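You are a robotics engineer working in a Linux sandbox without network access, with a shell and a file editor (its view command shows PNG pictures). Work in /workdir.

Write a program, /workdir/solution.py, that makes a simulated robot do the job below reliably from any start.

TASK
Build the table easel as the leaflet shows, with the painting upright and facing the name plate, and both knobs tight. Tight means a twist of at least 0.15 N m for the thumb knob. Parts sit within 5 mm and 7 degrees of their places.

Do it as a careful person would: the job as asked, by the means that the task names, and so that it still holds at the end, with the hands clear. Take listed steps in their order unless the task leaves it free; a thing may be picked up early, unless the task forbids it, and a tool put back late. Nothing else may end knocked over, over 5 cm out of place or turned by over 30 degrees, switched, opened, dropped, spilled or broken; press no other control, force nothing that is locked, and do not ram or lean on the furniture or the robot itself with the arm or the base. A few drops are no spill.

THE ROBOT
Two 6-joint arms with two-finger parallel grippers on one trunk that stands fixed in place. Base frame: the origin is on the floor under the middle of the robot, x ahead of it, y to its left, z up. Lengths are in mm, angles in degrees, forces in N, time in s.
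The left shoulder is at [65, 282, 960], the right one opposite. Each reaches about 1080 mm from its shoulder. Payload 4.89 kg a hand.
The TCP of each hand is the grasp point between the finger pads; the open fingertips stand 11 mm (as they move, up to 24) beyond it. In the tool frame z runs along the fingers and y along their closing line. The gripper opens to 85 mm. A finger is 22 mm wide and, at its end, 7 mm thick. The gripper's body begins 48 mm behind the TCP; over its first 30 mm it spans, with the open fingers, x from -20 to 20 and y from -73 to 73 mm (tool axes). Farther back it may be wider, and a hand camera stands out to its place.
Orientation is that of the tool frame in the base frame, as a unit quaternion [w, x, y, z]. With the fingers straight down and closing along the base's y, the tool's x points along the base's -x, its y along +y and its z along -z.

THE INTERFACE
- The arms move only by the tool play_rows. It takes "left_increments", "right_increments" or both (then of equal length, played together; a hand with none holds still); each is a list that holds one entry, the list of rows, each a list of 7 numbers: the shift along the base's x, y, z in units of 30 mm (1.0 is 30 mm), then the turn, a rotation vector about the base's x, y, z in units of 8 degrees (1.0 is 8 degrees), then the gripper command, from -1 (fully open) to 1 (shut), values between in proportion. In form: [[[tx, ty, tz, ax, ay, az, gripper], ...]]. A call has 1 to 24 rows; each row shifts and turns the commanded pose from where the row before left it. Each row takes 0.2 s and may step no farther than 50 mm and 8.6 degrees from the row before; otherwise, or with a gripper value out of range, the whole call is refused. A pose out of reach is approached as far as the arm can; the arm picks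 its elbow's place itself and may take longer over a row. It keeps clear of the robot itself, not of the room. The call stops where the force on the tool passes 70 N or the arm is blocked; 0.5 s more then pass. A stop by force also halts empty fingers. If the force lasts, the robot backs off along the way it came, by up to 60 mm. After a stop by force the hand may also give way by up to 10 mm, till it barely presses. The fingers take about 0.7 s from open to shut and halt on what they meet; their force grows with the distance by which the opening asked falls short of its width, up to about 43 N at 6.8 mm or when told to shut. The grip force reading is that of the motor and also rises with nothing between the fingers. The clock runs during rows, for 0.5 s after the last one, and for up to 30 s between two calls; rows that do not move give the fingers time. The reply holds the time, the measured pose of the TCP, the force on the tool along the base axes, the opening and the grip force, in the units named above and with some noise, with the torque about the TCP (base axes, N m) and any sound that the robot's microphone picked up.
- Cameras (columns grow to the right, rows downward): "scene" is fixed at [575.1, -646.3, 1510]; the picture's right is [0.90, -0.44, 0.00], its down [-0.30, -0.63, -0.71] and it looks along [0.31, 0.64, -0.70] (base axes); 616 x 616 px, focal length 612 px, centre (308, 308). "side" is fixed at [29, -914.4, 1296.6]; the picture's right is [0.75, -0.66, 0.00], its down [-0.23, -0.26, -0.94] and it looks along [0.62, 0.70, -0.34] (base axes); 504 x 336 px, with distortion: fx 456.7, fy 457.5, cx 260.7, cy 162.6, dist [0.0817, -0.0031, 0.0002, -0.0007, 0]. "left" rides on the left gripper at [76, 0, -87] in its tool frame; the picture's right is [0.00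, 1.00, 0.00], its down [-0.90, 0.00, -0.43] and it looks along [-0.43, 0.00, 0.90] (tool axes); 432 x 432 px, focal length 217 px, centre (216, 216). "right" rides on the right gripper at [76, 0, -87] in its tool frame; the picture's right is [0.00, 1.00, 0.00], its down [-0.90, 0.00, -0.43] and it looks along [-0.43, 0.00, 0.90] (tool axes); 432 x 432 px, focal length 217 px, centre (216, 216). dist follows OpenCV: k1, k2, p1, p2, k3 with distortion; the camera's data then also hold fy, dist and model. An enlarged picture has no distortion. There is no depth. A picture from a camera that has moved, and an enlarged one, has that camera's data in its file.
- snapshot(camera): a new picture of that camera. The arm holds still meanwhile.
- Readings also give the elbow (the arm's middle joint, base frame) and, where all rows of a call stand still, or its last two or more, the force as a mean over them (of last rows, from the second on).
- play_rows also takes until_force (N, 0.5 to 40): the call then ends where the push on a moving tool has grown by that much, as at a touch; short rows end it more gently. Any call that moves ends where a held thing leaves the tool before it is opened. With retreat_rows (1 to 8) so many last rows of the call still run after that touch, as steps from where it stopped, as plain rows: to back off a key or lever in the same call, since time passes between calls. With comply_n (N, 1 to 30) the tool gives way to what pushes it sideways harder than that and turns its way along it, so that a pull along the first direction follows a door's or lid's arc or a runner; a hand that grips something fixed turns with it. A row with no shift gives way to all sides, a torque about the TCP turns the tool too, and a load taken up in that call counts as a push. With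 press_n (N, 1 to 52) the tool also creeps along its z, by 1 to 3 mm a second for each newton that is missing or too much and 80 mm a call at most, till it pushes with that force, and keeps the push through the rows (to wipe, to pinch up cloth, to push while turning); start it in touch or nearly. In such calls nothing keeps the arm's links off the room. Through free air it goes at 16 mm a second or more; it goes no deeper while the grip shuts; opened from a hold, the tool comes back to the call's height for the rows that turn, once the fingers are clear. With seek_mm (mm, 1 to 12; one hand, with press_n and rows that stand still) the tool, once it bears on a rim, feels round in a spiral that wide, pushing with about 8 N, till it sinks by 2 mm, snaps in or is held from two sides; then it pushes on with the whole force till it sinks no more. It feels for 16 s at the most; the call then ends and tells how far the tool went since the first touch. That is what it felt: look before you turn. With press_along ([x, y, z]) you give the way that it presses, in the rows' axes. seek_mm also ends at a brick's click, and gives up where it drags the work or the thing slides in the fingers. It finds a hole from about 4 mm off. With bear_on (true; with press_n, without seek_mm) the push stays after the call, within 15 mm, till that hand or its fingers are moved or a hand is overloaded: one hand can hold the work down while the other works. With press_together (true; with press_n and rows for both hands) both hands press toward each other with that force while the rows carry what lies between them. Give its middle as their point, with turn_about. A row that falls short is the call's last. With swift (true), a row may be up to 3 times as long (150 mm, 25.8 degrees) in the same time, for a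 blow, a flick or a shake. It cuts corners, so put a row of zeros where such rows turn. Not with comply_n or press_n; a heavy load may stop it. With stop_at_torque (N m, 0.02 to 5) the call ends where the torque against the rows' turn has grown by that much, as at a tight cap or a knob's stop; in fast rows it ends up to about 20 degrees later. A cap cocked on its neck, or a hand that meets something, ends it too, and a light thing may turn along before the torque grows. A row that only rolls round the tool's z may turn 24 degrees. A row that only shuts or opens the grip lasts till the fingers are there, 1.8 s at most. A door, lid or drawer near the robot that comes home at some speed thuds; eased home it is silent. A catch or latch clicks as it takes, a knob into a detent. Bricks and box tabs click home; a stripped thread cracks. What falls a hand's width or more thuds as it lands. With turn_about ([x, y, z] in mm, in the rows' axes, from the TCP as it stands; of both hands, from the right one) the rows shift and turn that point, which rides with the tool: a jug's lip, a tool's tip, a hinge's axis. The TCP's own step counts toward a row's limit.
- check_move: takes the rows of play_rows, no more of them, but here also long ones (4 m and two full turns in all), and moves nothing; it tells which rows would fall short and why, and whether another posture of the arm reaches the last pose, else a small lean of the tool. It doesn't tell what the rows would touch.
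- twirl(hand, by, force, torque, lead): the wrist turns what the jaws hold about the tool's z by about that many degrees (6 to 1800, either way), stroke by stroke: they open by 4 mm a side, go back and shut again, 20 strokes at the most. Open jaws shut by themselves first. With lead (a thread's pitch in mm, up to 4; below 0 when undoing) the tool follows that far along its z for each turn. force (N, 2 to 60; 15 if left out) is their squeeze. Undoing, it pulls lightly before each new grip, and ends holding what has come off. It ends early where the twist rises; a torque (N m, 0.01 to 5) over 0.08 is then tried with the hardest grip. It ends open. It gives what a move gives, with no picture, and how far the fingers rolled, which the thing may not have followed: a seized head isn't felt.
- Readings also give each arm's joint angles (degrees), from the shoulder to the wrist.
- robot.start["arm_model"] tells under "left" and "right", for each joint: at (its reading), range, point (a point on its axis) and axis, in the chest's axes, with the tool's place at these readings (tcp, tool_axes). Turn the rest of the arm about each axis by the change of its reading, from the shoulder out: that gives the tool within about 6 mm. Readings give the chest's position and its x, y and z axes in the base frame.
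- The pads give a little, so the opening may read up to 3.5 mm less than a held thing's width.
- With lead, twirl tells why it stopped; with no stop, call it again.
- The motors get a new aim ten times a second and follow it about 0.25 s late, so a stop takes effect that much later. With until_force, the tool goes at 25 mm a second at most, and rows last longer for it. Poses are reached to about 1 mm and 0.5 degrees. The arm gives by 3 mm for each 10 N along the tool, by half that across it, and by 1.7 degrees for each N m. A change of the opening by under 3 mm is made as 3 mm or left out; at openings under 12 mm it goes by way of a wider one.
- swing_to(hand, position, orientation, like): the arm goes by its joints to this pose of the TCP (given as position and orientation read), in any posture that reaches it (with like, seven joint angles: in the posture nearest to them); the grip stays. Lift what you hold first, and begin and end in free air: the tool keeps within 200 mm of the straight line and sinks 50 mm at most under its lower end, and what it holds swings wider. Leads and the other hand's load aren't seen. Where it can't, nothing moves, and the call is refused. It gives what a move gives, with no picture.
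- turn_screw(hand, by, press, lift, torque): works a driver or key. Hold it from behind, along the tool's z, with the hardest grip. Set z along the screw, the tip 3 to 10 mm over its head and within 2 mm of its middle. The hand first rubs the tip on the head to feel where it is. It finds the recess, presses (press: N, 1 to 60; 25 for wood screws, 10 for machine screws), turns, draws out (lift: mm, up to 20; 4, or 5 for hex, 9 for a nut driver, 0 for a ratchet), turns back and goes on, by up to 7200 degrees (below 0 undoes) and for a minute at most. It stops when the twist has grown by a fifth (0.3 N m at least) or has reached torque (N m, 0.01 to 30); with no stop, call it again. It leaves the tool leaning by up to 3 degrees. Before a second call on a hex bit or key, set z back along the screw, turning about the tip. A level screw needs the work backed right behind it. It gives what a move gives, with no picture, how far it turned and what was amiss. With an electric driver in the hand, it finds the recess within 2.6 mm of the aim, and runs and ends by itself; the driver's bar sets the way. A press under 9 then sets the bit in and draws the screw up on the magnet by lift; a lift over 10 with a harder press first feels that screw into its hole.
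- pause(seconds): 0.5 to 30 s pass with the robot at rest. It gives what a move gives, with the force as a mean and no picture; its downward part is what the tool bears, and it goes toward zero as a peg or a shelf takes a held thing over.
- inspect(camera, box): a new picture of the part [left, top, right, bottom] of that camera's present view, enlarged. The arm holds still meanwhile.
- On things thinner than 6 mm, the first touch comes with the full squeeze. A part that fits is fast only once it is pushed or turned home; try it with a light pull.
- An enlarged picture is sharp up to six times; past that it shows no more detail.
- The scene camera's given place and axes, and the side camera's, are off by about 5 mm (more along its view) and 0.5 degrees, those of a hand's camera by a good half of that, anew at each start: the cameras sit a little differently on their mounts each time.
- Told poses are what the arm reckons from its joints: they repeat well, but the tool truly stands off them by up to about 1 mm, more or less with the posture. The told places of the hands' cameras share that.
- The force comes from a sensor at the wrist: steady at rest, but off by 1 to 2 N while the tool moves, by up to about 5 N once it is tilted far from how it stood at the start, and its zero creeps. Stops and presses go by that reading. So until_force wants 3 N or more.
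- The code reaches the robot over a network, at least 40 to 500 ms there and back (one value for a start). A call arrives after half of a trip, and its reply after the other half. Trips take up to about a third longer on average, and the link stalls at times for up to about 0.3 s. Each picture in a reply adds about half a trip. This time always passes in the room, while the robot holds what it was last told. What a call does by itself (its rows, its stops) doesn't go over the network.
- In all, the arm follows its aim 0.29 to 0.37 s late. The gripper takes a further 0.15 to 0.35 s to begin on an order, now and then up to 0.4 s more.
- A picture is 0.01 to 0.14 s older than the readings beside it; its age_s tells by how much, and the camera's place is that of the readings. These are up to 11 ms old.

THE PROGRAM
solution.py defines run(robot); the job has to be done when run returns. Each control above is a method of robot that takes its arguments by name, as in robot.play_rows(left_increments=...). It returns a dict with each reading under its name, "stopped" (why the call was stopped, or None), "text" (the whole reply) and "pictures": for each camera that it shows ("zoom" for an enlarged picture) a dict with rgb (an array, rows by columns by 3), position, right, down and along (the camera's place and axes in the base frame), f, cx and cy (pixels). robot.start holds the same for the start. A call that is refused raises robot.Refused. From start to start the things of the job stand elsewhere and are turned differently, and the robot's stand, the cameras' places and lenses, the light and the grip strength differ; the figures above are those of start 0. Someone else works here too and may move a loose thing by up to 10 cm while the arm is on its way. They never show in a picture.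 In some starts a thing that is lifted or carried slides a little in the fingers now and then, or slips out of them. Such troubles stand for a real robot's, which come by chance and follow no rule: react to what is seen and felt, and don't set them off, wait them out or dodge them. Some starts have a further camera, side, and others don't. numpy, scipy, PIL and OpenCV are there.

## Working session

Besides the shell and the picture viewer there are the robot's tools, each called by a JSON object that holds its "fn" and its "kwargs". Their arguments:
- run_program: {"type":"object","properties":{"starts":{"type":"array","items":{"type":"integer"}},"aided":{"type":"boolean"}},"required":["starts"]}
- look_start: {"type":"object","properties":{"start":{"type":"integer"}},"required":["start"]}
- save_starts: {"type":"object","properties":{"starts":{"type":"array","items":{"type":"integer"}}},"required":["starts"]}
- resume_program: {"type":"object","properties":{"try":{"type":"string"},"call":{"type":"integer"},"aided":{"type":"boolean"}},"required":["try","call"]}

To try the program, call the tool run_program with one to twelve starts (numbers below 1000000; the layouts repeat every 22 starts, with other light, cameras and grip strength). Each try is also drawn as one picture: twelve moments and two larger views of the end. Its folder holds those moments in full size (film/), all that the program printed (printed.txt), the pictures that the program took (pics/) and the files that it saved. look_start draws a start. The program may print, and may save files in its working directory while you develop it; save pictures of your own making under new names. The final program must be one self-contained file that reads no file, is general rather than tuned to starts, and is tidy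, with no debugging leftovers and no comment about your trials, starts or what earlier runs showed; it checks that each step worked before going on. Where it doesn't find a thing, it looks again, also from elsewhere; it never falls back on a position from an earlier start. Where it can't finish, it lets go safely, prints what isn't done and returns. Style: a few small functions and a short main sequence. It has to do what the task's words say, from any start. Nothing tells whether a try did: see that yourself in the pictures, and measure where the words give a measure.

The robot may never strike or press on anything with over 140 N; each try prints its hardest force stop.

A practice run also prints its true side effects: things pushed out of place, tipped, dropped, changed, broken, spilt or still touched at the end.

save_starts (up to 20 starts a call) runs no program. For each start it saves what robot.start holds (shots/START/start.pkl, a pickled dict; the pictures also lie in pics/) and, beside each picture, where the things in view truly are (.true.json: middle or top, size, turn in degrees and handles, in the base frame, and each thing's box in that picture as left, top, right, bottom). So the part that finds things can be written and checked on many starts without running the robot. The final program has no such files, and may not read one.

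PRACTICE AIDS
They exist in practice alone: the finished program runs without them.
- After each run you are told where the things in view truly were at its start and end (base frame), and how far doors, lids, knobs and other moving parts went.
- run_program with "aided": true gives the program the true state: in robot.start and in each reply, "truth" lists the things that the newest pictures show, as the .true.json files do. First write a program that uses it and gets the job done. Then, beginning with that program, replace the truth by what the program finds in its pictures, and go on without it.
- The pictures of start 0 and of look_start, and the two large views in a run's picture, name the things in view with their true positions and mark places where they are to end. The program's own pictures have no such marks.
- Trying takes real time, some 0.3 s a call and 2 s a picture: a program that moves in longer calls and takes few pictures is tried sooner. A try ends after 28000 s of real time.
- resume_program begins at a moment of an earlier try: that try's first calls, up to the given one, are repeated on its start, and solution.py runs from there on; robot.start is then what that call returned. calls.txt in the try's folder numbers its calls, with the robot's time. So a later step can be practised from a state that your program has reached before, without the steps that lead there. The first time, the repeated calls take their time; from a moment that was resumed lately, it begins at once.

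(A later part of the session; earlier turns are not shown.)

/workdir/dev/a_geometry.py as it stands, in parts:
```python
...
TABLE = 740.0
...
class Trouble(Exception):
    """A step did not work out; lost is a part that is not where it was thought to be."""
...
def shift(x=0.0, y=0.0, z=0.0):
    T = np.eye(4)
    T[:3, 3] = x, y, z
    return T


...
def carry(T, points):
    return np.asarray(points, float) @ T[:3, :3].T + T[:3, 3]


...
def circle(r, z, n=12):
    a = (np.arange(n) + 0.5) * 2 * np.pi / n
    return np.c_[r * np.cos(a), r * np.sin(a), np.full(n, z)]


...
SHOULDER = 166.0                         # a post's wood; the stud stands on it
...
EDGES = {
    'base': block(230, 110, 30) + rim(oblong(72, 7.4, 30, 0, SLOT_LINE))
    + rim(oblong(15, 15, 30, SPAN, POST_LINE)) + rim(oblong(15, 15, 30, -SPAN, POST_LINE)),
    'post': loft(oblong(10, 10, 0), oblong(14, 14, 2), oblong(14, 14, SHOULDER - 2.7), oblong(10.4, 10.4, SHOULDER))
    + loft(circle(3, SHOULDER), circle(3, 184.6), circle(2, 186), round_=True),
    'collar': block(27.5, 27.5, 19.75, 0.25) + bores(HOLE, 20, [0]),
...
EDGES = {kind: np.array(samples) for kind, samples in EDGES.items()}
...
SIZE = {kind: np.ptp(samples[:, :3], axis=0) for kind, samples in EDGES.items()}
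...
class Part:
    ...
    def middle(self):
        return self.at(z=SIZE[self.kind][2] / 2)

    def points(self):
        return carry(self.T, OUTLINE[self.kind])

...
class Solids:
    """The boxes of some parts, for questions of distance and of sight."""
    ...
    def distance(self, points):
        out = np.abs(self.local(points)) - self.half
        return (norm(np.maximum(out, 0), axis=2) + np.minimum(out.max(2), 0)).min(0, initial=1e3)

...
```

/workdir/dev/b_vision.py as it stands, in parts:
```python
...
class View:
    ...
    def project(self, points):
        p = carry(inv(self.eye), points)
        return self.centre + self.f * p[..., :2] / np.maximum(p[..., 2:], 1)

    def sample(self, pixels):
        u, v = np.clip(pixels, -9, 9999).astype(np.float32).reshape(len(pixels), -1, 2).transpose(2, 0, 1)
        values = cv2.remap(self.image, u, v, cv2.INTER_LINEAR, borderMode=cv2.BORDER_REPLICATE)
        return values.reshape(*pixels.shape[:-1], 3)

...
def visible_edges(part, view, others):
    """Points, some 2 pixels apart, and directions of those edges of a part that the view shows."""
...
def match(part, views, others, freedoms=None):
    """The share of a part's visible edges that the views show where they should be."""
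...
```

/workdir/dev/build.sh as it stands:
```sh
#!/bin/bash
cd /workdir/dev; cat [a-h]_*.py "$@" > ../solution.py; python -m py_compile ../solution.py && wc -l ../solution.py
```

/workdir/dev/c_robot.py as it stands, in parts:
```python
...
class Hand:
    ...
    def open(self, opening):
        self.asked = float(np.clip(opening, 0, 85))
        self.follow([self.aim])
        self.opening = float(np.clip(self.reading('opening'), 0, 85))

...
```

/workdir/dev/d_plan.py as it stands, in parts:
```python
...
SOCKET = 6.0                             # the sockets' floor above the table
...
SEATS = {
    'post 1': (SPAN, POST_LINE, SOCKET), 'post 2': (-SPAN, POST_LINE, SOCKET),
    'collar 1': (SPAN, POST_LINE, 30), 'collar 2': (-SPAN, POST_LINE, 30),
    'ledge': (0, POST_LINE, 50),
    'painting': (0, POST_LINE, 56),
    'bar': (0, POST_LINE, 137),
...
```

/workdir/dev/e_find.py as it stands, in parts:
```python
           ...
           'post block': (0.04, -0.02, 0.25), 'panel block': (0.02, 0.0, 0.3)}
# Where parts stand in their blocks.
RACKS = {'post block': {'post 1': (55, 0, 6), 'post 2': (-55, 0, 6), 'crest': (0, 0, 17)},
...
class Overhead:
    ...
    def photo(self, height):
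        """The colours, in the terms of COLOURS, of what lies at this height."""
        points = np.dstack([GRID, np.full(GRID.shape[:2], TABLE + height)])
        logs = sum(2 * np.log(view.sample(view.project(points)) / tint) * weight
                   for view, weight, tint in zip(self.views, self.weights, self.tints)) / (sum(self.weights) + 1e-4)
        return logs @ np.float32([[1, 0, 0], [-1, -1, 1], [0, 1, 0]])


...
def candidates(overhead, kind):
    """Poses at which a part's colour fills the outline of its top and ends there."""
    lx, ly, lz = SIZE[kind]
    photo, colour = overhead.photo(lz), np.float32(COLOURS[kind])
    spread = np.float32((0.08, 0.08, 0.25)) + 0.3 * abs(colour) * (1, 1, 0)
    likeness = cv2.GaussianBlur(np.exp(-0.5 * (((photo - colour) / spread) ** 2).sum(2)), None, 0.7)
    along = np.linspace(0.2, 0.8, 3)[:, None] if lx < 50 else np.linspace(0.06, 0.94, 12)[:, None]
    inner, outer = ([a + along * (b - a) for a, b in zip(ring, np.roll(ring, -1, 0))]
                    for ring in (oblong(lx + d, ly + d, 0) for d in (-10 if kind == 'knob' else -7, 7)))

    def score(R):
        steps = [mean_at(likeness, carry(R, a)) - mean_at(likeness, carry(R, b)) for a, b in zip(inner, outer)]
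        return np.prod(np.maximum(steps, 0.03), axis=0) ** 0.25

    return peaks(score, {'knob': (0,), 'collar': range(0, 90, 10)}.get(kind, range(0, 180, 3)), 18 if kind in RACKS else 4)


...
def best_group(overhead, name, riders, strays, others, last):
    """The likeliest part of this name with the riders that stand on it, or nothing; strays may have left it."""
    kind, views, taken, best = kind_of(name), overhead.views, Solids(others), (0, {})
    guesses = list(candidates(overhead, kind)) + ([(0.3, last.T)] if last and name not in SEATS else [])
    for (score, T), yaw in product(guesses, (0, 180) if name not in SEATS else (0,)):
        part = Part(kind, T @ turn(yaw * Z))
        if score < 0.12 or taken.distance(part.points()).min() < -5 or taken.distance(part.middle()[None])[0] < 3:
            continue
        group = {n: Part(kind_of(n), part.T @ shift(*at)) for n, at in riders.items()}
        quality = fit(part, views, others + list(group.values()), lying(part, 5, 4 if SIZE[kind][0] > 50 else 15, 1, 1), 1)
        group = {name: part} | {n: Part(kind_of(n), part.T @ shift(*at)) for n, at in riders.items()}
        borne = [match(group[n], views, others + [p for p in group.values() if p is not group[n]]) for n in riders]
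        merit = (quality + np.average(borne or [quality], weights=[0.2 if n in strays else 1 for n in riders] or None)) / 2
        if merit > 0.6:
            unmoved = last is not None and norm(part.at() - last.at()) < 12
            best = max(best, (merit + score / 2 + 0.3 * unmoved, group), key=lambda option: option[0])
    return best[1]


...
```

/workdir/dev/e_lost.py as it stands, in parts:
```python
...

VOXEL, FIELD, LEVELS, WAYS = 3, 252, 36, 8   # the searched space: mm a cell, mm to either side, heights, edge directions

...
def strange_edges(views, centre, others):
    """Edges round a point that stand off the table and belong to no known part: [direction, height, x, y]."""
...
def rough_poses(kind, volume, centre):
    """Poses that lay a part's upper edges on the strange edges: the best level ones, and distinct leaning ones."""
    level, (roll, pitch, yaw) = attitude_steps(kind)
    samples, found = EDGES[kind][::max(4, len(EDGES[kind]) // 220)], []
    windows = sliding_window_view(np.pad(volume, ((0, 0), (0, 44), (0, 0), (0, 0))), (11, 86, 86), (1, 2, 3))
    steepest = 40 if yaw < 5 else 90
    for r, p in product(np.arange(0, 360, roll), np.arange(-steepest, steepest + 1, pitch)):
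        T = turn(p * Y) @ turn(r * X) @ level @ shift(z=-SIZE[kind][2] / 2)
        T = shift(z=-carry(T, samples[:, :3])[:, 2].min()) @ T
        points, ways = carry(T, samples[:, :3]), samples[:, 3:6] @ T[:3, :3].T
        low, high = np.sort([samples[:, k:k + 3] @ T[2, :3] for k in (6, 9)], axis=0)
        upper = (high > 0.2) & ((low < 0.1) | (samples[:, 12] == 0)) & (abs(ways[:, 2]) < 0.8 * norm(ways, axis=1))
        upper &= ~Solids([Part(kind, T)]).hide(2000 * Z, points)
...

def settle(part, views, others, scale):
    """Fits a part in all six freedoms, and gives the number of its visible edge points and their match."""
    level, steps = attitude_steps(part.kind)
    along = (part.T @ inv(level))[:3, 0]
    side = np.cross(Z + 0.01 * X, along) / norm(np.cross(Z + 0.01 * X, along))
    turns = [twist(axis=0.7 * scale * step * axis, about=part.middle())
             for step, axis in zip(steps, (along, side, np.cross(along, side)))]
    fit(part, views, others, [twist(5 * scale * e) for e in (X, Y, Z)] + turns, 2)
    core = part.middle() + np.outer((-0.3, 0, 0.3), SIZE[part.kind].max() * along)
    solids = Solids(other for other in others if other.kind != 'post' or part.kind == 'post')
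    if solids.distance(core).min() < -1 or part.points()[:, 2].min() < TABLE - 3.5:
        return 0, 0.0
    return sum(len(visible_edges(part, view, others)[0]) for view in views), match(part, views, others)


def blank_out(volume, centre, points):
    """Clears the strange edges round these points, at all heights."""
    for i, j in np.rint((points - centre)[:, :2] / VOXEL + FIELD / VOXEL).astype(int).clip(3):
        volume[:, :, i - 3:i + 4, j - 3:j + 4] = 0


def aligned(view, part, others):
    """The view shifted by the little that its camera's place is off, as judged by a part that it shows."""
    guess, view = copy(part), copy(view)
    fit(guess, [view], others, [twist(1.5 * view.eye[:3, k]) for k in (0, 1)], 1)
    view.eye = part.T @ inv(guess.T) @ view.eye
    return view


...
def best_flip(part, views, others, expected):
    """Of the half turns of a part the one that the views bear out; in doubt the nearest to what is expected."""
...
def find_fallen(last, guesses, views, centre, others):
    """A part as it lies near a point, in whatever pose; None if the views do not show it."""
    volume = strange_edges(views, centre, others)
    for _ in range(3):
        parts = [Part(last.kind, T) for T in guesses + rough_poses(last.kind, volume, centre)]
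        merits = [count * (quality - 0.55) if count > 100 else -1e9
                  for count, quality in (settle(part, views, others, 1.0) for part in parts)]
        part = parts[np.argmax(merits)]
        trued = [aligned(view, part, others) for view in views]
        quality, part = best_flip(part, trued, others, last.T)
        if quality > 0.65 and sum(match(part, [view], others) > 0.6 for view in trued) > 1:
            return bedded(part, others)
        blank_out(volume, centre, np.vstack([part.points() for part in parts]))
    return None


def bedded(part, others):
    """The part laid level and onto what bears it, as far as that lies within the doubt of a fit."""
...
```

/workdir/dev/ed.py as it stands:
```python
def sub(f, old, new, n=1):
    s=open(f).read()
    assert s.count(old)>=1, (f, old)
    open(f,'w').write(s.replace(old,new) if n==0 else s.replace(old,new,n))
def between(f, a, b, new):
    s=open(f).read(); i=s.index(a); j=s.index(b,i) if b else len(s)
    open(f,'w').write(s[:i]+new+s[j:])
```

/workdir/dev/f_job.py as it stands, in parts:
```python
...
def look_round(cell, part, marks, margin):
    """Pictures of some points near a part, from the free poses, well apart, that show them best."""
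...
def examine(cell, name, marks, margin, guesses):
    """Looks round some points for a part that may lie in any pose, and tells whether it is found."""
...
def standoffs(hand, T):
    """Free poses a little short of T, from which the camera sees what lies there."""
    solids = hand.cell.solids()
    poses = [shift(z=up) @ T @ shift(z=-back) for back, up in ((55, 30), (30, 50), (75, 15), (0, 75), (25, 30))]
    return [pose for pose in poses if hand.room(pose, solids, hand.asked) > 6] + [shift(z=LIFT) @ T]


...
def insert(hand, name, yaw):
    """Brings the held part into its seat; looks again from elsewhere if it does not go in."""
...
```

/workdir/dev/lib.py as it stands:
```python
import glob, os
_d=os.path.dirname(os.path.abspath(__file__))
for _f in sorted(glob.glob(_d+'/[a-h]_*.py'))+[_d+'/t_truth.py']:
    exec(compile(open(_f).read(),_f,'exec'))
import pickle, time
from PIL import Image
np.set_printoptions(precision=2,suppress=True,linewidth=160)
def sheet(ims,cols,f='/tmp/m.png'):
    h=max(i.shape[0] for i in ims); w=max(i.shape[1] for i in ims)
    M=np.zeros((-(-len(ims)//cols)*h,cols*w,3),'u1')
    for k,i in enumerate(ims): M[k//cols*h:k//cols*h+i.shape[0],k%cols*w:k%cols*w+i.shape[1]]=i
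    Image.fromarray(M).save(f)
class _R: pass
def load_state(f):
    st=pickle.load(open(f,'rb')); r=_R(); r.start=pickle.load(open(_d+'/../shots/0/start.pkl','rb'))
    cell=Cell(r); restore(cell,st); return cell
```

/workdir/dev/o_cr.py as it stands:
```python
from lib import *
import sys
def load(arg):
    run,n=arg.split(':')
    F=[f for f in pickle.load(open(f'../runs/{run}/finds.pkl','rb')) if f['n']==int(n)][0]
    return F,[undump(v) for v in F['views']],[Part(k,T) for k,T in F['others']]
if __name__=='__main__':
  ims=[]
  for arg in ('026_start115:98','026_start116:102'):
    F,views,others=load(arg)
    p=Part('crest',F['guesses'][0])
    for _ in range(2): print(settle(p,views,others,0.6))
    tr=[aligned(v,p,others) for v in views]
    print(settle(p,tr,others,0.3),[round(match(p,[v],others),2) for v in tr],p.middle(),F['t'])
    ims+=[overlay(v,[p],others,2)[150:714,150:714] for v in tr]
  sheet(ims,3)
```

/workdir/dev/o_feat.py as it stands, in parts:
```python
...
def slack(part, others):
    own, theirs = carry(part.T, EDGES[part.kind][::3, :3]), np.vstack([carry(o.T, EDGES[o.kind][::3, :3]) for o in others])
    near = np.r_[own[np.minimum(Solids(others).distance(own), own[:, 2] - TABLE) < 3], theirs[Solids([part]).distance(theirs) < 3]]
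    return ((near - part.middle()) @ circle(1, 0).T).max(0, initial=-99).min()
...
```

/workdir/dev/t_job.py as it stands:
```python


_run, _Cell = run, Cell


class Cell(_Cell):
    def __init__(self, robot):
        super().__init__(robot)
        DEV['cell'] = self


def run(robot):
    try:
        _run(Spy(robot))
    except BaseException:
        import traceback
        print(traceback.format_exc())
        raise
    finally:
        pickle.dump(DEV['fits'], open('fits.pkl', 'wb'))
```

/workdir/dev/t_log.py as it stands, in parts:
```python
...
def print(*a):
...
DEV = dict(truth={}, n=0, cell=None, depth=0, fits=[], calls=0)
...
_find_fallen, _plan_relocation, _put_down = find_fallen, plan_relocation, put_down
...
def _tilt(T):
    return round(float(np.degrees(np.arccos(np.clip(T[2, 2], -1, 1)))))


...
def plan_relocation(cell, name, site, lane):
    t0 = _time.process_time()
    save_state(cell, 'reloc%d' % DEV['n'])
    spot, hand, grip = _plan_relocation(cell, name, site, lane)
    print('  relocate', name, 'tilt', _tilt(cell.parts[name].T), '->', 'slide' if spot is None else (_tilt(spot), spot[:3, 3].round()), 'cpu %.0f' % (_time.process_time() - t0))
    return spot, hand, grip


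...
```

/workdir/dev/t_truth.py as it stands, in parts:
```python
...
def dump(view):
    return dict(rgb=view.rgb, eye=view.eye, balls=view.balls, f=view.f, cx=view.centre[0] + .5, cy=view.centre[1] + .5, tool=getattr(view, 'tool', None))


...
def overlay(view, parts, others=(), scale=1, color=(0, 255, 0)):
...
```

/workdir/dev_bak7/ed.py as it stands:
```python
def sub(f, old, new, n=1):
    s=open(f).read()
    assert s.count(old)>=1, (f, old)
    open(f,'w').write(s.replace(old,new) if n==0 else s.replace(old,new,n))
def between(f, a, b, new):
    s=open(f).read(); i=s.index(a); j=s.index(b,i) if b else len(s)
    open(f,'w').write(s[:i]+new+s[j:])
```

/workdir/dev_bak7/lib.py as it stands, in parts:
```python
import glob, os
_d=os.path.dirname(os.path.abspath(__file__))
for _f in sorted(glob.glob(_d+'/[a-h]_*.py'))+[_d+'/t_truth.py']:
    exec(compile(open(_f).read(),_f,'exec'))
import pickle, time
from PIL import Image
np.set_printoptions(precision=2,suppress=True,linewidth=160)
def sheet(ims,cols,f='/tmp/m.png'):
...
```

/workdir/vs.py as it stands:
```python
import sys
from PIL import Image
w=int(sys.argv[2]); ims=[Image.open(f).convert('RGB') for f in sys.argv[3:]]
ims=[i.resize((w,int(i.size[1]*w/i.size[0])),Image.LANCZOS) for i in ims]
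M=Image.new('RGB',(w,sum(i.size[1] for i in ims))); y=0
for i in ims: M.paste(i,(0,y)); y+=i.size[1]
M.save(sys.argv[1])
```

```bash
cd /workdir; cat /tmp/sl.py; python /tmp/sl.py | tail -30 | cut -c1-250
```

```text
import re,glob
for f in sorted(glob.glob('runs/0[12]*/log.txt')):
    run=f.split('/')[1]
    L=open(f).read().splitlines()
    pick=None
    for i,l in enumerate(L):
        if re.match(r'  (pick|drag|slide) ',l): pick=l; pi=i
        if 'left the tool' in l and 'stop:' in l and pick and 'slide' not in pick or ('slipped in the fingers' in l and 'left the tool' not in ''.join(L[i-4:i])):
            tl=[x for x in L[i:i+8] if 'TILTED' in x]
            th=any('thud' in x for x in L[i:i+3])
            print(run, re.sub(r'\s+',' ',pick)[:70],'|',l.strip()[:32], 'thud' if th else '', [re.sub(r"'size': \[[^]]*\], ",'',x)[18:130] for x in tl][:2])
016_start11  drag base [903.34 98.06 740.44] 124 -> [740. -60.] 34 | [21] stop: stopped in row 12 (le  []
016_start11  drag base [880.12 66. 740.42] 112 -> [720. -80.] 22 | [46] stop: stopped in row 13 (le  []
016_start15  pick bar left lean 0 at [679.33 222.8 740.22] 55 | [154] stop: stopped in row 8 (le thud [" 'clamp bar', 'centre': [766.0, 112.0, 772.0], 'yaw': 16.0, 'tilt': 98, 'foot_top_z': [740.0, 805.0]}"]
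016_start5  pick rail left lean 0 at [ 676.24 -199.12 740.37] 112 | [181] stop: stopped in row 4 (le  []
016_start5  pick plate right lean 22 at [ 817.62 -237.02 748.01] -77 | [306] stop: stopped in row 5 (ri  [" 'stamped name plate', 'centre': [814.0, -220.0, 772.0], 'yaw': -76.0, 'tilt': 11, 'foot_top_z': [748.0, 795.0]}"]
016_start9  pick bar left lean 0 at [730.93 326.01 741.07] 119 | [415] stop: stopped in row 4 (le  [" 'easel post', 'centre': [873.0, 73.0, 747.0], 'yaw': 153.0, 'tilt': 90, 'foot_top_z': [740.0, 754.0]}"]
018_start7  pick crest left lean 15 at [957.23 356.33 757.2 ] -118 | [332] stop: stopped in row 11 (l thud [" 'sun crest', 'centre': [766.0, 187.0, 763.0], 'yaw': -165.0, 'tilt': 65, 'foot_top_z': [727.0, 798.0]}"]
020_start36  pick collar left lean 35 at [ 654.27 -142.22 740.03] 44 | [101] stop: stopped in row 14 (l thud []
020_start6  pick crest left lean 0 at [866.79 175.38 757.19] 82 | [359] stop: stopped in row 5 (le  []
020_start6  pick plate right lean 22 at [ 881.21 -381.81 747.84] -86 | [409] stop: stopped in row 8 (ri thud []
020_start67  pick post left lean 0 at [874.82 416.24 745.85] 95 | [63] stop: stopped in row 4 (lef thud []
020_start69  pick bar left lean 0 at [825.56 487.54 741.44] 8 | [184] stop: stopped in row 1 (le  []
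020_start69  pick plate right lean 22 at [ 824.66 -190.18 747.65] -90 | [342] stop: stopped in row 8 (ri thud [" 'stamped name plate', 'centre': [841.0, -238.0, 761.0], 'yaw': -80.0, 'tilt': 90, 'foot_top_z': [758.0, 764.0]}"]
020_start9  pick post left lean 0 at [847.92 209.96 746.27] -107 | [88] stop: stopped in row 8 (lef  [" 'easel post', 'centre': [841.0, 26.0, 747.0], 'yaw': 28.0, 'tilt': 90, 'foot_top_z': [740.0, 754.0]}"]
026_start120  pick collar left lean 35 w 28 cost 3.5 at [925.39 440.58 740.1 ] 55 | [174] stop: stopped in row 24 (l thud []
026_start121  drag base [903.5 98.71 739.67] 124 -> [740. -60.] 34 | [23] stop: stopped in row 17 (le  []
026_start121  pick rail right lean 0 w 26 cost 0.0 at [ 739.6 -263.76 739.87] 65 | [219] stop: stopped in row 6 (ri thud [" 'top rail', 'centre': [695.0, -236.0, 746.0], 'yaw': 56.0, 'tilt': 180, 'foot_top_z': [740.0, 752.0]}"]
```

```bash
cd /workdir/dev; cat > /tmp/e2.py <<'EOF'
import sys; sys.path.insert(0,'/workdir/dev')
from ed import *
f='e_lost.py'
sub(f,'3, 252, 36, 8 ','3, 252, 48, 8 ')
sub(f,'(11, 86, 86)','(13, 86, 86)')
sub(f,'''def settle(part, views, others, scale):
    """Fits a part in all six freedoms, and gives the number of its visible edge points and their match."""
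''','''def borne(part, others):
    """Whether a part's middle lies over the places where it touches the table or other parts."""
    own, theirs = (np.vstack([carry(p.T, EDGES[p.kind][::3, :3]) for p in group]) for group in ([part], others))
    own = own[np.minimum(Solids(others).distance(own), own[:, 2] - TABLE) < 3]
    touching = np.r_[own, theirs[Solids([part]).distance(theirs) < 3]]
    return ((touching - part.middle()) @ circle(1, 0).T).max(0, initial=-9).min() > -5


def stands_out(part, views):
    """Whether the views show another colour on a part than on the table round it."""
    core = (part.points() + part.middle()) / 2
    ring = np.r_[part.middle()[:2], TABLE] + np.vstack([circle(r, 0) for r in (50, 90, 130)])
    inner, outer = (np.median([view.sample(view.project(points)) for view in views], axis=1) for points in (core, ring))
    return norm(np.median(2 * np.log(inner / outer), axis=0) @ HUES / SPREAD) > 0.7


def settle(part, views, others, scale):
    """Fits a part in all six freedoms, and gives the number of its visible edge points and how credible it is."""
''')
sub(f,'''    return sum(len(visible_edges(part, view, others)[0]) for view in views), match(part, views, others)
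''','''    doubt = 0.08 * (not borne(part, others)) + 0.15 * (not stands_out(part, views))
    return sum(len(visible_edges(part, view, others)[0]) for view in views), match(part, views, others) - doubt
''')
sub(f,'''        if quality > 0.65 and sum(match(part, [view], others) > 0.6 for view in trued) > 1:
''','''        least = 0.72 if SIZE[part.kind].max() > 100 else 0.62
        if quality > least and sum(match(part, [view], others) > 0.6 for view in trued) > 1:
''')
f='e_find.py'
sub(f,'''# Where parts stand in their blocks.''','''HUES, SPREAD = np.float32([[1, 0, 0], [-1, -1, 1], [0, 1, 0]]), np.float32((0.08, 0.08, 0.25))
# Where parts stand in their blocks.''')
sub(f,'return logs @ np.float32([[1, 0, 0], [-1, -1, 1], [0, 1, 0]])','return logs @ HUES')
sub(f,'spread = np.float32((0.08, 0.08, 0.25)) + 0.3','spread = SPREAD + 0.3')
sub(f,'''        borne = [match(''','''        shown = [match(''')
sub(f,'np.average(borne or [quality]','np.average(shown or [quality]')
EOF
python /tmp/e2.py; cat > o_re.py <<'EOF'
from lib import *
import sys, lib
from o_cr import load
def tilt(T): return round(float(np.degrees(np.arccos(np.clip(T[2,2],-1,1)))))
V='-v' in sys.argv
_s=lib.settle
def st(part,views,others,scale):
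    m=part.middle(); r=_s(part,views,others,scale)
    if V and (scale<1 or norm(part.middle()-TR)<25 or norm(m-TR)<25): print('    settle',scale,m.round(),'->',part.middle().round(),tilt(part.T),r[0],round(r[1],2),borne(part,others),stands_out(part,views))
    return r
lib.settle=st
for arg in [a for a in sys.argv[1:] if a!='-v']:
    F,views,others=load(arg); t=F['t']; t0=time.time(); TR=np.array(t['centre'])
    p=find_fallen(Part(F['kind'],F['last']),F['guesses'],views,F['centre'],others)
    print(arg,F['kind'],'d',round(norm((TR-F['centre'])[:2])),'true tilt',t.get('tilt'),'->',p and ('tilt %d err %.0f'%(tilt(p.T),norm(p.middle()-TR))),'%.0fs'%(time.time()-t0),flush=True)
EOF
(python o_re.py -v 026_start117:42 026_start117:44 026_start117:45 026_start123:42 026_start123:43 > /tmp/a.txt 2>&1 &  python o_re.py 026_start114:119 026_start115:97 026_start115:98 026_start115:99 026_start116:101 026_start116:102 026_start116:106 026_start120:92 026_start120:96 026_start115:69 025_start38:22 > /tmp/b.txt 2>&1; wait); cat /tmp/a.txt /tmp/b.txt
```

```text
    settle 1.0 [ 936. -221.  803.] -> [ 935. -219.  805.] 180 1033 0.55 True True
    settle 1.0 [ 936. -221.  803.] -> [ 939. -221.  803.] 8 1033 0.58 True True
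    settle 1.0 [ 942. -212.  800.] -> [ 945. -216.  800.] 10 866 0.42 True True
    settle 1.0 [ 942. -200.  806.] -> [ 942. -205.  806.] 168 947 0.49 True True
    settle 1.0 [ 951. -230.  807.] -> [ 948. -225.  804.] 13 1028 0.53 True True
    settle 1.0 [ 936. -212.  806.] -> [ 931. -217.  807.] 4 1078 0.49 False True
    settle 1.0 [ 921. -212.  807.] -> [ 920. -212.  806.] 27 1096 0.29 False False
    settle 1.0 [ 948. -233.  807.] -> [ 952. -227.  807.] 27 1086 0.46 False True
    settle 1.0 [ 954. -227.  807.] -> [ 952. -227.  807.] 153 1086 0.45 False True
    settle 0.5 [ 963. -211.  791.] -> [ 963. -211.  791.] 1 703 0.57 True True
    settle 0.5 [ 963. -211.  791.] -> [ 963. -210.  791.] 179 701 0.57 True True
    settle 0.5 [ 963. -211.  791.] -> [ 963. -210.  791.] 179 700 0.58 True True
    settle 0.5 [ 963. -211.  791.] -> [ 963. -211.  791.] 1 703 0.57 True True
    settle 0.5 [ 963. -211.  791.] -> [ 963. -211.  791.] 1 703 0.57 True True
    settle 0.5 [ 963. -211.  791.] -> [ 963. -210.  791.] 179 701 0.57 True True
    settle 0.5 [ 963. -211.  791.] -> [ 963. -210.  791.] 179 700 0.58 True True
    settle 0.5 [ 963. -211.  791.] -> [ 963. -211.  791.] 1 703 0.57 True True
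    settle 0.5 [ 963. -211.  791.] -> [ 963. -211.  791.] 1 703 0.57 True True
    settle 0.5 [ 963. -211.  791.] -> [ 963. -210.  791.] 179 701 0.57 True True
    settle 0.5 [ 963. -211.  791.] -> [ 963. -210.  791.] 179 700 0.58 True True
    settle 0.5 [ 963. -211.  791.] -> [ 963. -211.  791.] 1 703 0.57 True True
026_start117:42 painting d 72 true tilt 0 -> None 63s
    settle 1.0 [ 936. -218.  803.] -> [ 935. -218.  804.] 1 1292 0.71 True True
    settle 1.0 [ 936. -218.  803.] -> [ 935. -218.  804.] 179 1292 0.71 True True
    settle 1.0 [ 909. -212.  811.] -> [ 914. -212.  814.] 87 868 0.3 True False
    settle 1.0 [ 909. -212.  811.] -> [ 914. -213.  805.] 90 922 0.31 True False
    settle 0.5 [ 935. -218.  804.] -> [ 934. -218.  804.] 180 1290 0.83 True True
    settle 0.5 [ 935. -218.  804.] -> [ 934. -218.  804.] 0 1293 0.84 True True
    settle 0.5 [ 935. -218.  804.] -> [ 935. -218.  804.] 1 1293 0.83 True True
    settle 0.5 [ 935. -218.  804.] -> [ 934. -218.  804.] 180 1290 0.82 True True
026_start117:44 painting d 32 true tilt 0 -> tilt 0 err 1 22s
    settle 1.0 [ 935. -220.  803.] -> [ 935. -218.  803.] 3 2197 0.53 True True
    settle 1.0 [ 935. -220.  803.] -> [ 934. -218.  803.] 179 2394 0.51 True True
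    settle 1.0 [ 911. -214.  811.] -> [ 913. -214.  806.] 91 1567 0.22 True False
    settle 0.5 [ 935. -218.  803.] -> [ 934. -218.  803.] 1 2369 0.79 True True
    settle 0.5 [ 935. -218.  803.] -> [ 934. -218.  803.] 179 2373 0.79 True True
    settle 0.5 [ 935. -218.  803.] -> [ 934. -218.  803.] 179 2376 0.79 True True
    settle 0.5 [ 935. -218.  803.] -> [ 934. -218.  803.] 1 2332 0.79 True True
026_start117:45 painting d 30 true tilt 0 -> tilt 0 err 1 26s
    settle 1.0 [807. -80. 809.] -> [802. -84. 809.] 13 987 0.4 True True
    settle 1.0 [807. -80. 809.] -> [801. -78. 810.] 171 945 0.48 True True
    settle 1.0 [795. -92. 813.] -> [793. -92. 813.] 21 1200 0.76 True True
    settle 1.0 [792. -89. 813.] -> [792. -92. 813.] 22 1182 0.7 True True
    settle 1.0 [795. -92. 813.] -> [793. -91. 814.] 158 1192 0.54 True True
    settle 1.0 [ 798. -101.  815.] -> [ 798. -101.  816.] 158 1243 0.48 True True
    settle 0.5 [793. -92. 813.] -> [792. -92. 813.] 22 1180 0.88 True True
    settle 0.5 [793. -92. 813.] -> [792. -92. 813.] 158 1178 0.88 True True
    settle 0.5 [793. -92. 813.] -> [792. -92. 813.] 158 1178 0.87 True True
    settle 0.5 [793. -92. 813.] -> [792. -92. 813.] 22 1178 0.88 True True
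026_start123:42 painting d 59 true tilt 21 -> tilt 22 err 1 23s
    settle 0.5 [778. -14. 816.] -> [778. -13. 815.] 9 1012 0.49 True True
    settle 0.5 [778. -14. 816.] -> [778. -14. 815.] 171 1008 0.49 True True
    settle 0.5 [778. -14. 816.] -> [778. -13. 815.] 171 1006 0.49 True True
    settle 0.5 [778. -14. 816.] -> [778. -13. 815.] 9 1007 0.49 True True
    settle 0.5 [ 717. -139.  783.] -> [ 718. -140.  783.] 154 598 0.34 True True
    settle 0.5 [ 717. -139.  783.] -> [ 718. -139.  783.] 26 599 0.34 True True
    settle 0.5 [ 717. -139.  783.] -> [ 721. -140.  784.] 20 0 0.0 True True
    settle 0.5 [ 717. -139.  783.] -> [ 717. -139.  783.] 154 0 0.0 True True
    settle 0.5 [760. 119. 771.] -> [760. 118. 770.] 65 289 0.53 True True
    settle 0.5 [760. 119. 771.] -> [760. 119. 770.] 115 286 0.53 True True
    settle 0.5 [760. 119. 771.] -> [760. 118. 770.] 115 286 0.54 True True
    settle 0.5 [760. 119. 771.] -> [760. 118. 771.] 65 287 0.53 True True
026_start123:43 painting d 97 true tilt 21 -> None 53s
026_start114:119 crest d 43 true tilt 122 -> tilt 123 err 1 9s
026_start115:97 crest d 99 true tilt 65 -> tilt 64 err 1 18s
026_start115:98 crest d 3 true tilt 65 -> tilt 65 err 1 16s
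026_start115:99 crest d 74 true tilt 65 -> None 26s
026_start116:101 crest d 158 true tilt 91 -> tilt 90 err 1 10s
026_start116:102 crest d 4 true tilt 91 -> tilt 90 err 0 16s
026_start116:106 crest d 34 true tilt 91 -> tilt 90 err 0 9s
026_start120:92 crest d 83 true tilt 91 -> tilt 90 err 1 10s
026_start120:96 crest d 100 true tilt 91 -> tilt 90 err 1 10s
026_start115:69 knob d 81 true tilt 90 -> None 17s
025_start38:22 knob d 69 true tilt 0 -> None 15s
```

```bash
cd /workdir/dev; cat > /tmp/e3.py <<'EOF'
import sys; sys.path.insert(0,'/workdir/dev')
from ed import *
f='e_lost.py'
between(f,'def find_fallen(','def bedded(','''def merit(part, views, others, scale):
    count, quality = settle(part, views, others, scale)
    return count * (quality - 0.45) if count > 100 else -1e9


def find_fallen(last, guesses, views, centre, others):
    """A part as it lies near a point, in whatever pose; None if the views do not show it."""
    volume = strange_edges(views, centre, others)
    for _ in range(2):
        parts = [Part(last.kind, T) for T in guesses + rough_poses(last.kind, volume, centre)]
        parts.sort(key=lambda part: -merit(part, views, others, 1.0))
        options = [(part, [aligned(view, part, others) for view in views]) for part in parts[:5]]
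        part, trued = max(options, key=lambda option: merit(*option, others, 0.5))
        quality, part = best_flip(part, trued, others, last.T)
        least = 0.72 if SIZE[part.kind].max() > 100 else 0.62
        if quality > least and sum(match(part, [view], others) > 0.6 for view in trued) > 1:
            return bedded(part, others)
        blank_out(volume, centre, np.vstack([part.points() for part in parts]))
    return None


''')
EOF
python /tmp/e3.py; (python o_re.py 026_start117:42 026_start117:47 026_start117:51  026_start123:43 026_start115:99 > /tmp/a.txt 2>&1 &  python o_re.py -v 026_start115:69 025_start38:22 > /tmp/b.txt 2>&1; wait); cat /tmp/a.txt; cut -c1-100 /tmp/b.txt | grep -v "settle 0.5"; cd ..; python vs.py /tmp/m.png 1300 runs/026_start115/f069_find.jpg runs/025_start38/f022_find.jpg runs/026_start115/f099_find.jpg runs/026_start123/f043_find.jpg
```

```text
026_start117:42 painting d 72 true tilt 0 -> tilt 0 err 1 25s
026_start117:47 painting d 79 true tilt 0 -> tilt 0 err 3 21s
026_start117:51 painting d 57 true tilt 0 -> tilt 0 err 1 19s
026_start123:43 painting d 97 true tilt 21 -> None 40s
026_start115:99 crest d 74 true tilt 65 -> None 15s
    settle 1.0 [ 753. -400.  750.] -> [ 752. -402.  752.] 9 354 0.47 True True
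    settle 1.0 [ 753. -400.  750.] -> [ 753. -402.  753.] 174 412 0.49 True True
026_start115:69 knob d 81 true tilt 90 -> None 12s
    settle 1.0 [ 926. -303.  756.] -> [ 927. -304.  757.] 10 150 0.39 True True
    settle 1.0 [ 926. -303.  750.] -> [ 926. -303.  750.] 180 0 0.0 True True
025_start38:22 knob d 69 true tilt 0 -> None 11s
```

View /tmp/m.png

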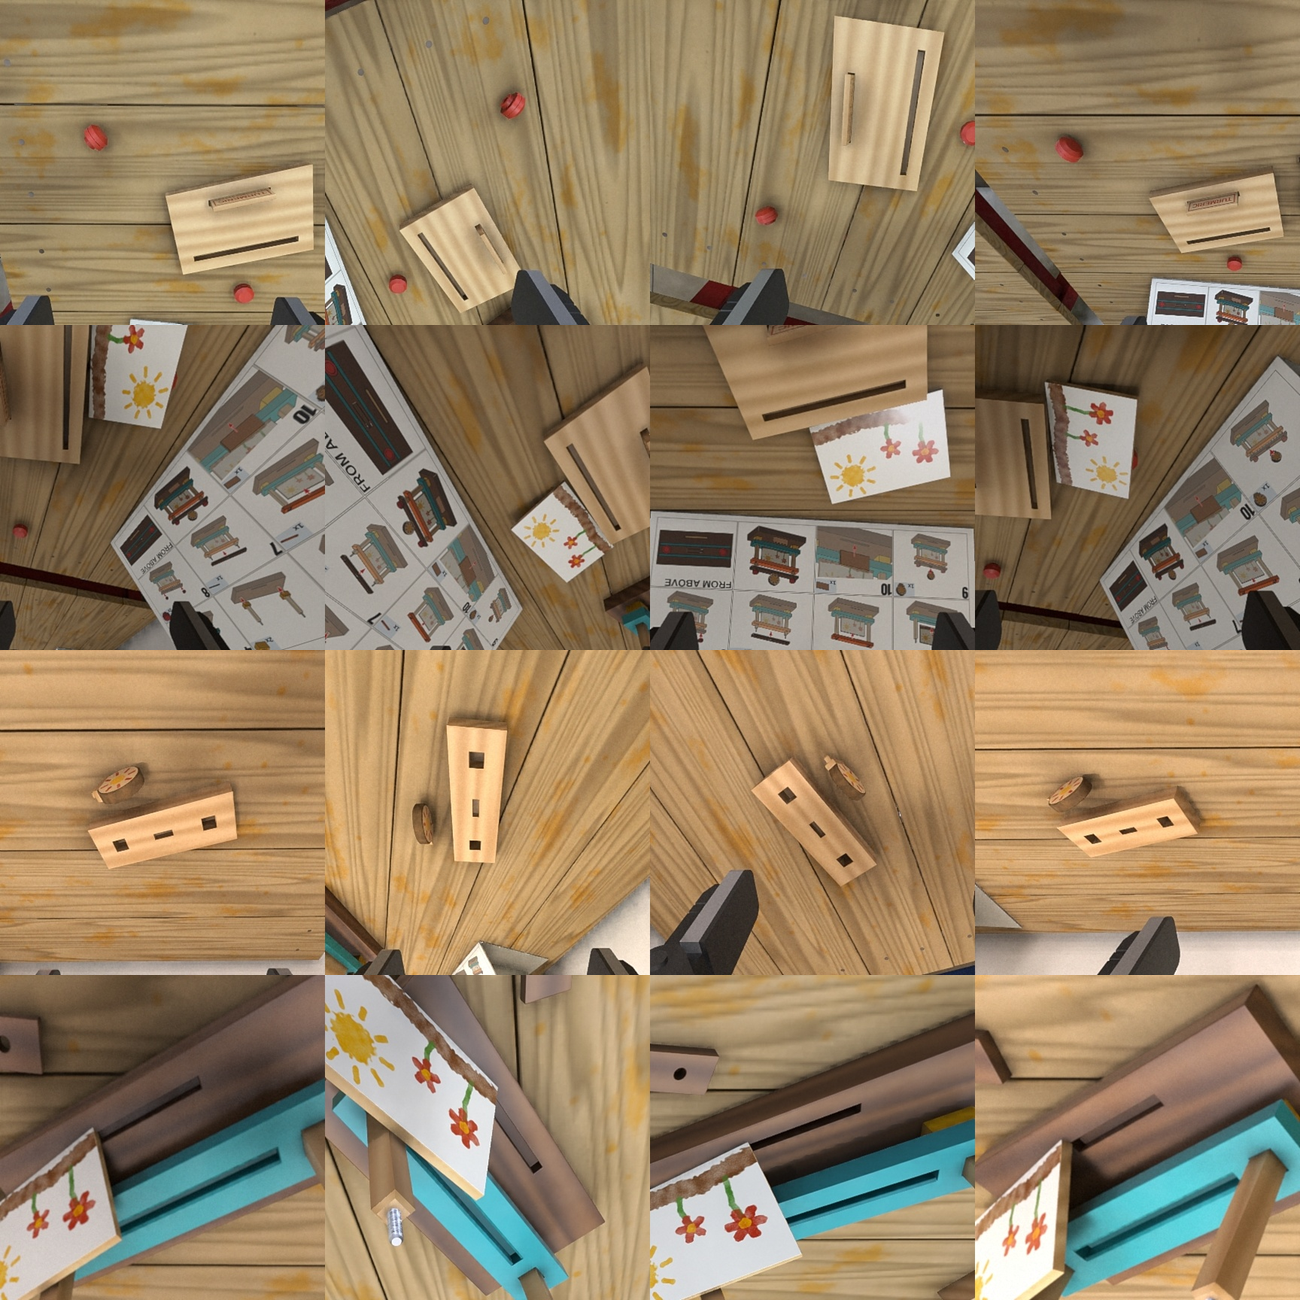

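```bash
cd /workdir/dev; cat > /tmp/e4.py <<'EOF'
import sys; sys.path.insert(0,'/workdir/dev')
from ed import *
f='e_lost.py'
between(f,'def find_fallen(','def bedded(','''def find_fallen(last, guesses, views, centre, others, slack):
    """Yields a part in the poses near a point that the views bear out, or nearly so with some slack."""
    volume, least = strange_edges(views, centre, others), (0.72 if SIZE[last.kind].max() > 100 else 0.62) - slack
    for _ in range(2):
        parts = [Part(last.kind, T) for T in guesses + rough_poses(last.kind, volume, centre)]
        parts.sort(key=lambda part: -merit(part, views, others, 1.0))
        options = [(part, [aligned(view, part, others) for view in views]) for part in parts[:5]]
        part, trued = max(options, key=lambda option: merit(*option, others, 0.5))
        quality, part = best_flip(part, trued, others, last.T)
        if quality > least and sum(match(part, [view], others) > 0.6 - slack for view in trued) > 1:
            yield bedded(part, others)
        blank_out(volume, centre, np.vstack([part.points() for part in parts]))
        guesses = []


''')
f='f_job.py'
between(f,'def examine(','def standoffs(','''def examine(cell, part, marks, margin, guesses, slack=0.0):
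    """Looks round some points for a part that may lie in any pose, and yields it as it may lie."""
    if views := look_round(cell, part, marks, margin):
        yield from find_fallen(part, guesses, views, np.r_[marks.mean(0)[:2], TABLE], cell.others(part), slack)


def confirm(cell, name):
    """Examines a part closely where it is thought to lie, and tells whether it is found."""
    part = cell.parts[name]
    cell.parts[name] = next(examine(cell, part, part.points(), 30, [part.T]), part)
    return cell.parts[name] is not part


def search(cell, name, last):
    """Looks for a stray part where it was last, where the survey has it, and then all round."""
    guess, done = cell.parts[name], []
    seat = cell.parts['base'].T @ shift(*SEATS[name])
    guesses = [guess.T, seat, shift(z=TABLE + SOCKET + SHOULDER - seat[2, 3]) @ seat]
    field = np.array(list(product((-90, -30, 30, 90), (-90, -30, 30, 90), [TABLE + 8])))
    around = sorted(product((0, -180, 180, -360, 360, -540, 540), repeat=2), key=norm)
    for centre in [last.middle()[:2], guess.middle()[:2], *(last.middle()[:2] + around)]:
        centre = np.clip(centre, cell.table[0] + 70, cell.table[1] - 30)
        if all(norm(centre - old) > 80 for old in done):
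            done.append(centre)
            cell.parts[name] = last
            for cell.parts[name] in examine(cell, last, field + (*centre, 0), 90, guesses, 0.15):
                if confirm(cell, name):
                    return
    raise Trouble(f'the {name} is lost')


''')
f='t_job.py'
between(f,'def find_fallen(','def plan_relocation(','''def find_fallen(last, guesses, views, centre, others, slack):
    t0 = _time.process_time()
    ts = [t for t in DEV['truth'].values() if NAMES.get(t['name']) == last.kind and all(norm(o.middle() - t['centre']) > 8 for o in others if o.kind == last.kind)]
    t = ts[0] if ts else None
    gen = _find_fallen(last, guesses, views, centre, others, slack)
    while True:
        part = next(gen, None)
        DEV['n'] += 1
        print('  find#%d [%d] %s %s at' % (DEV['n'], DEV['calls'], 'far' if slack else 'near', last.kind), centre[:2].round(), '->', part and 'tilt %d q %.2f err %s' % (_tilt(part.T), match(part, views, others), t and (part.middle() - t['centre']).round(1)),
              'true', t and (t['centre'], t.get('tilt'), t['foot_top_z'][0]), 'cpu %.0f' % (_time.process_time() - t0))
        cv2.imwrite('f%03d_find.jpg' % DEV['n'], np.hstack([overlay(v, [part] if part else [], others) for v in views])[:, :, ::-1])
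        DEV['finds'].append(dict(n=DEV['n'], kind=last.kind, last=last.T, guesses=guesses, views=[dump(v) for v in views], centre=centre, others=[(o.kind, o.T) for o in others], t=t, found=part and part.T, slack=slack))
        pickle.dump(DEV['finds'], open('finds.pkl', 'wb'))
        if part is None:
            return
        yield part


''') if 'def find_fallen(' in open(f).read() else None
f='t_log.py'
print('find_fallen' in open('t_job.py').read(), 'find_fallen' in open('t_log.py').read())
EOF
python /tmp/e4.py; grep -n "def " t_job.py t_log.py | head -40
```

```text
False True
t_job.py:7:    def __init__(self, robot):
t_job.py:12:def run(robot):
t_log.py:8:def print(*a):
t_log.py:20:def _true_of(part):
t_log.py:31:    def __init__(self, robot):
t_log.py:35:    def _note(self, reply):
t_log.py:39:    def __getattr__(self, name):
t_log.py:40:        def call(**kw):
t_log.py:58:def fit(part, views, others, freedoms, *a, **kw):
t_log.py:78:def save_state(cell, tag):
t_log.py:88:def _logged_follow(self, poses, rest=0, **options):
t_log.py:102:def peck(hand, above, seat):
t_log.py:111:def shortfall(hand, seat):
t_log.py:117:def pick(hand, part, grip):
t_log.py:122:def drag(cell, part, goal):
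t_log.py:127:def take_stock(cell, strays=()):
t_log.py:142:def see_through(cell, step, *names):
t_log.py:151:def _tilt(T):
t_log.py:155:def find_fallen(last, guesses, views, centre, others):
t_log.py:169:def plan_relocation(cell, name, site, lane):
t_log.py:180:def plan_slide(cell, part, path):
```

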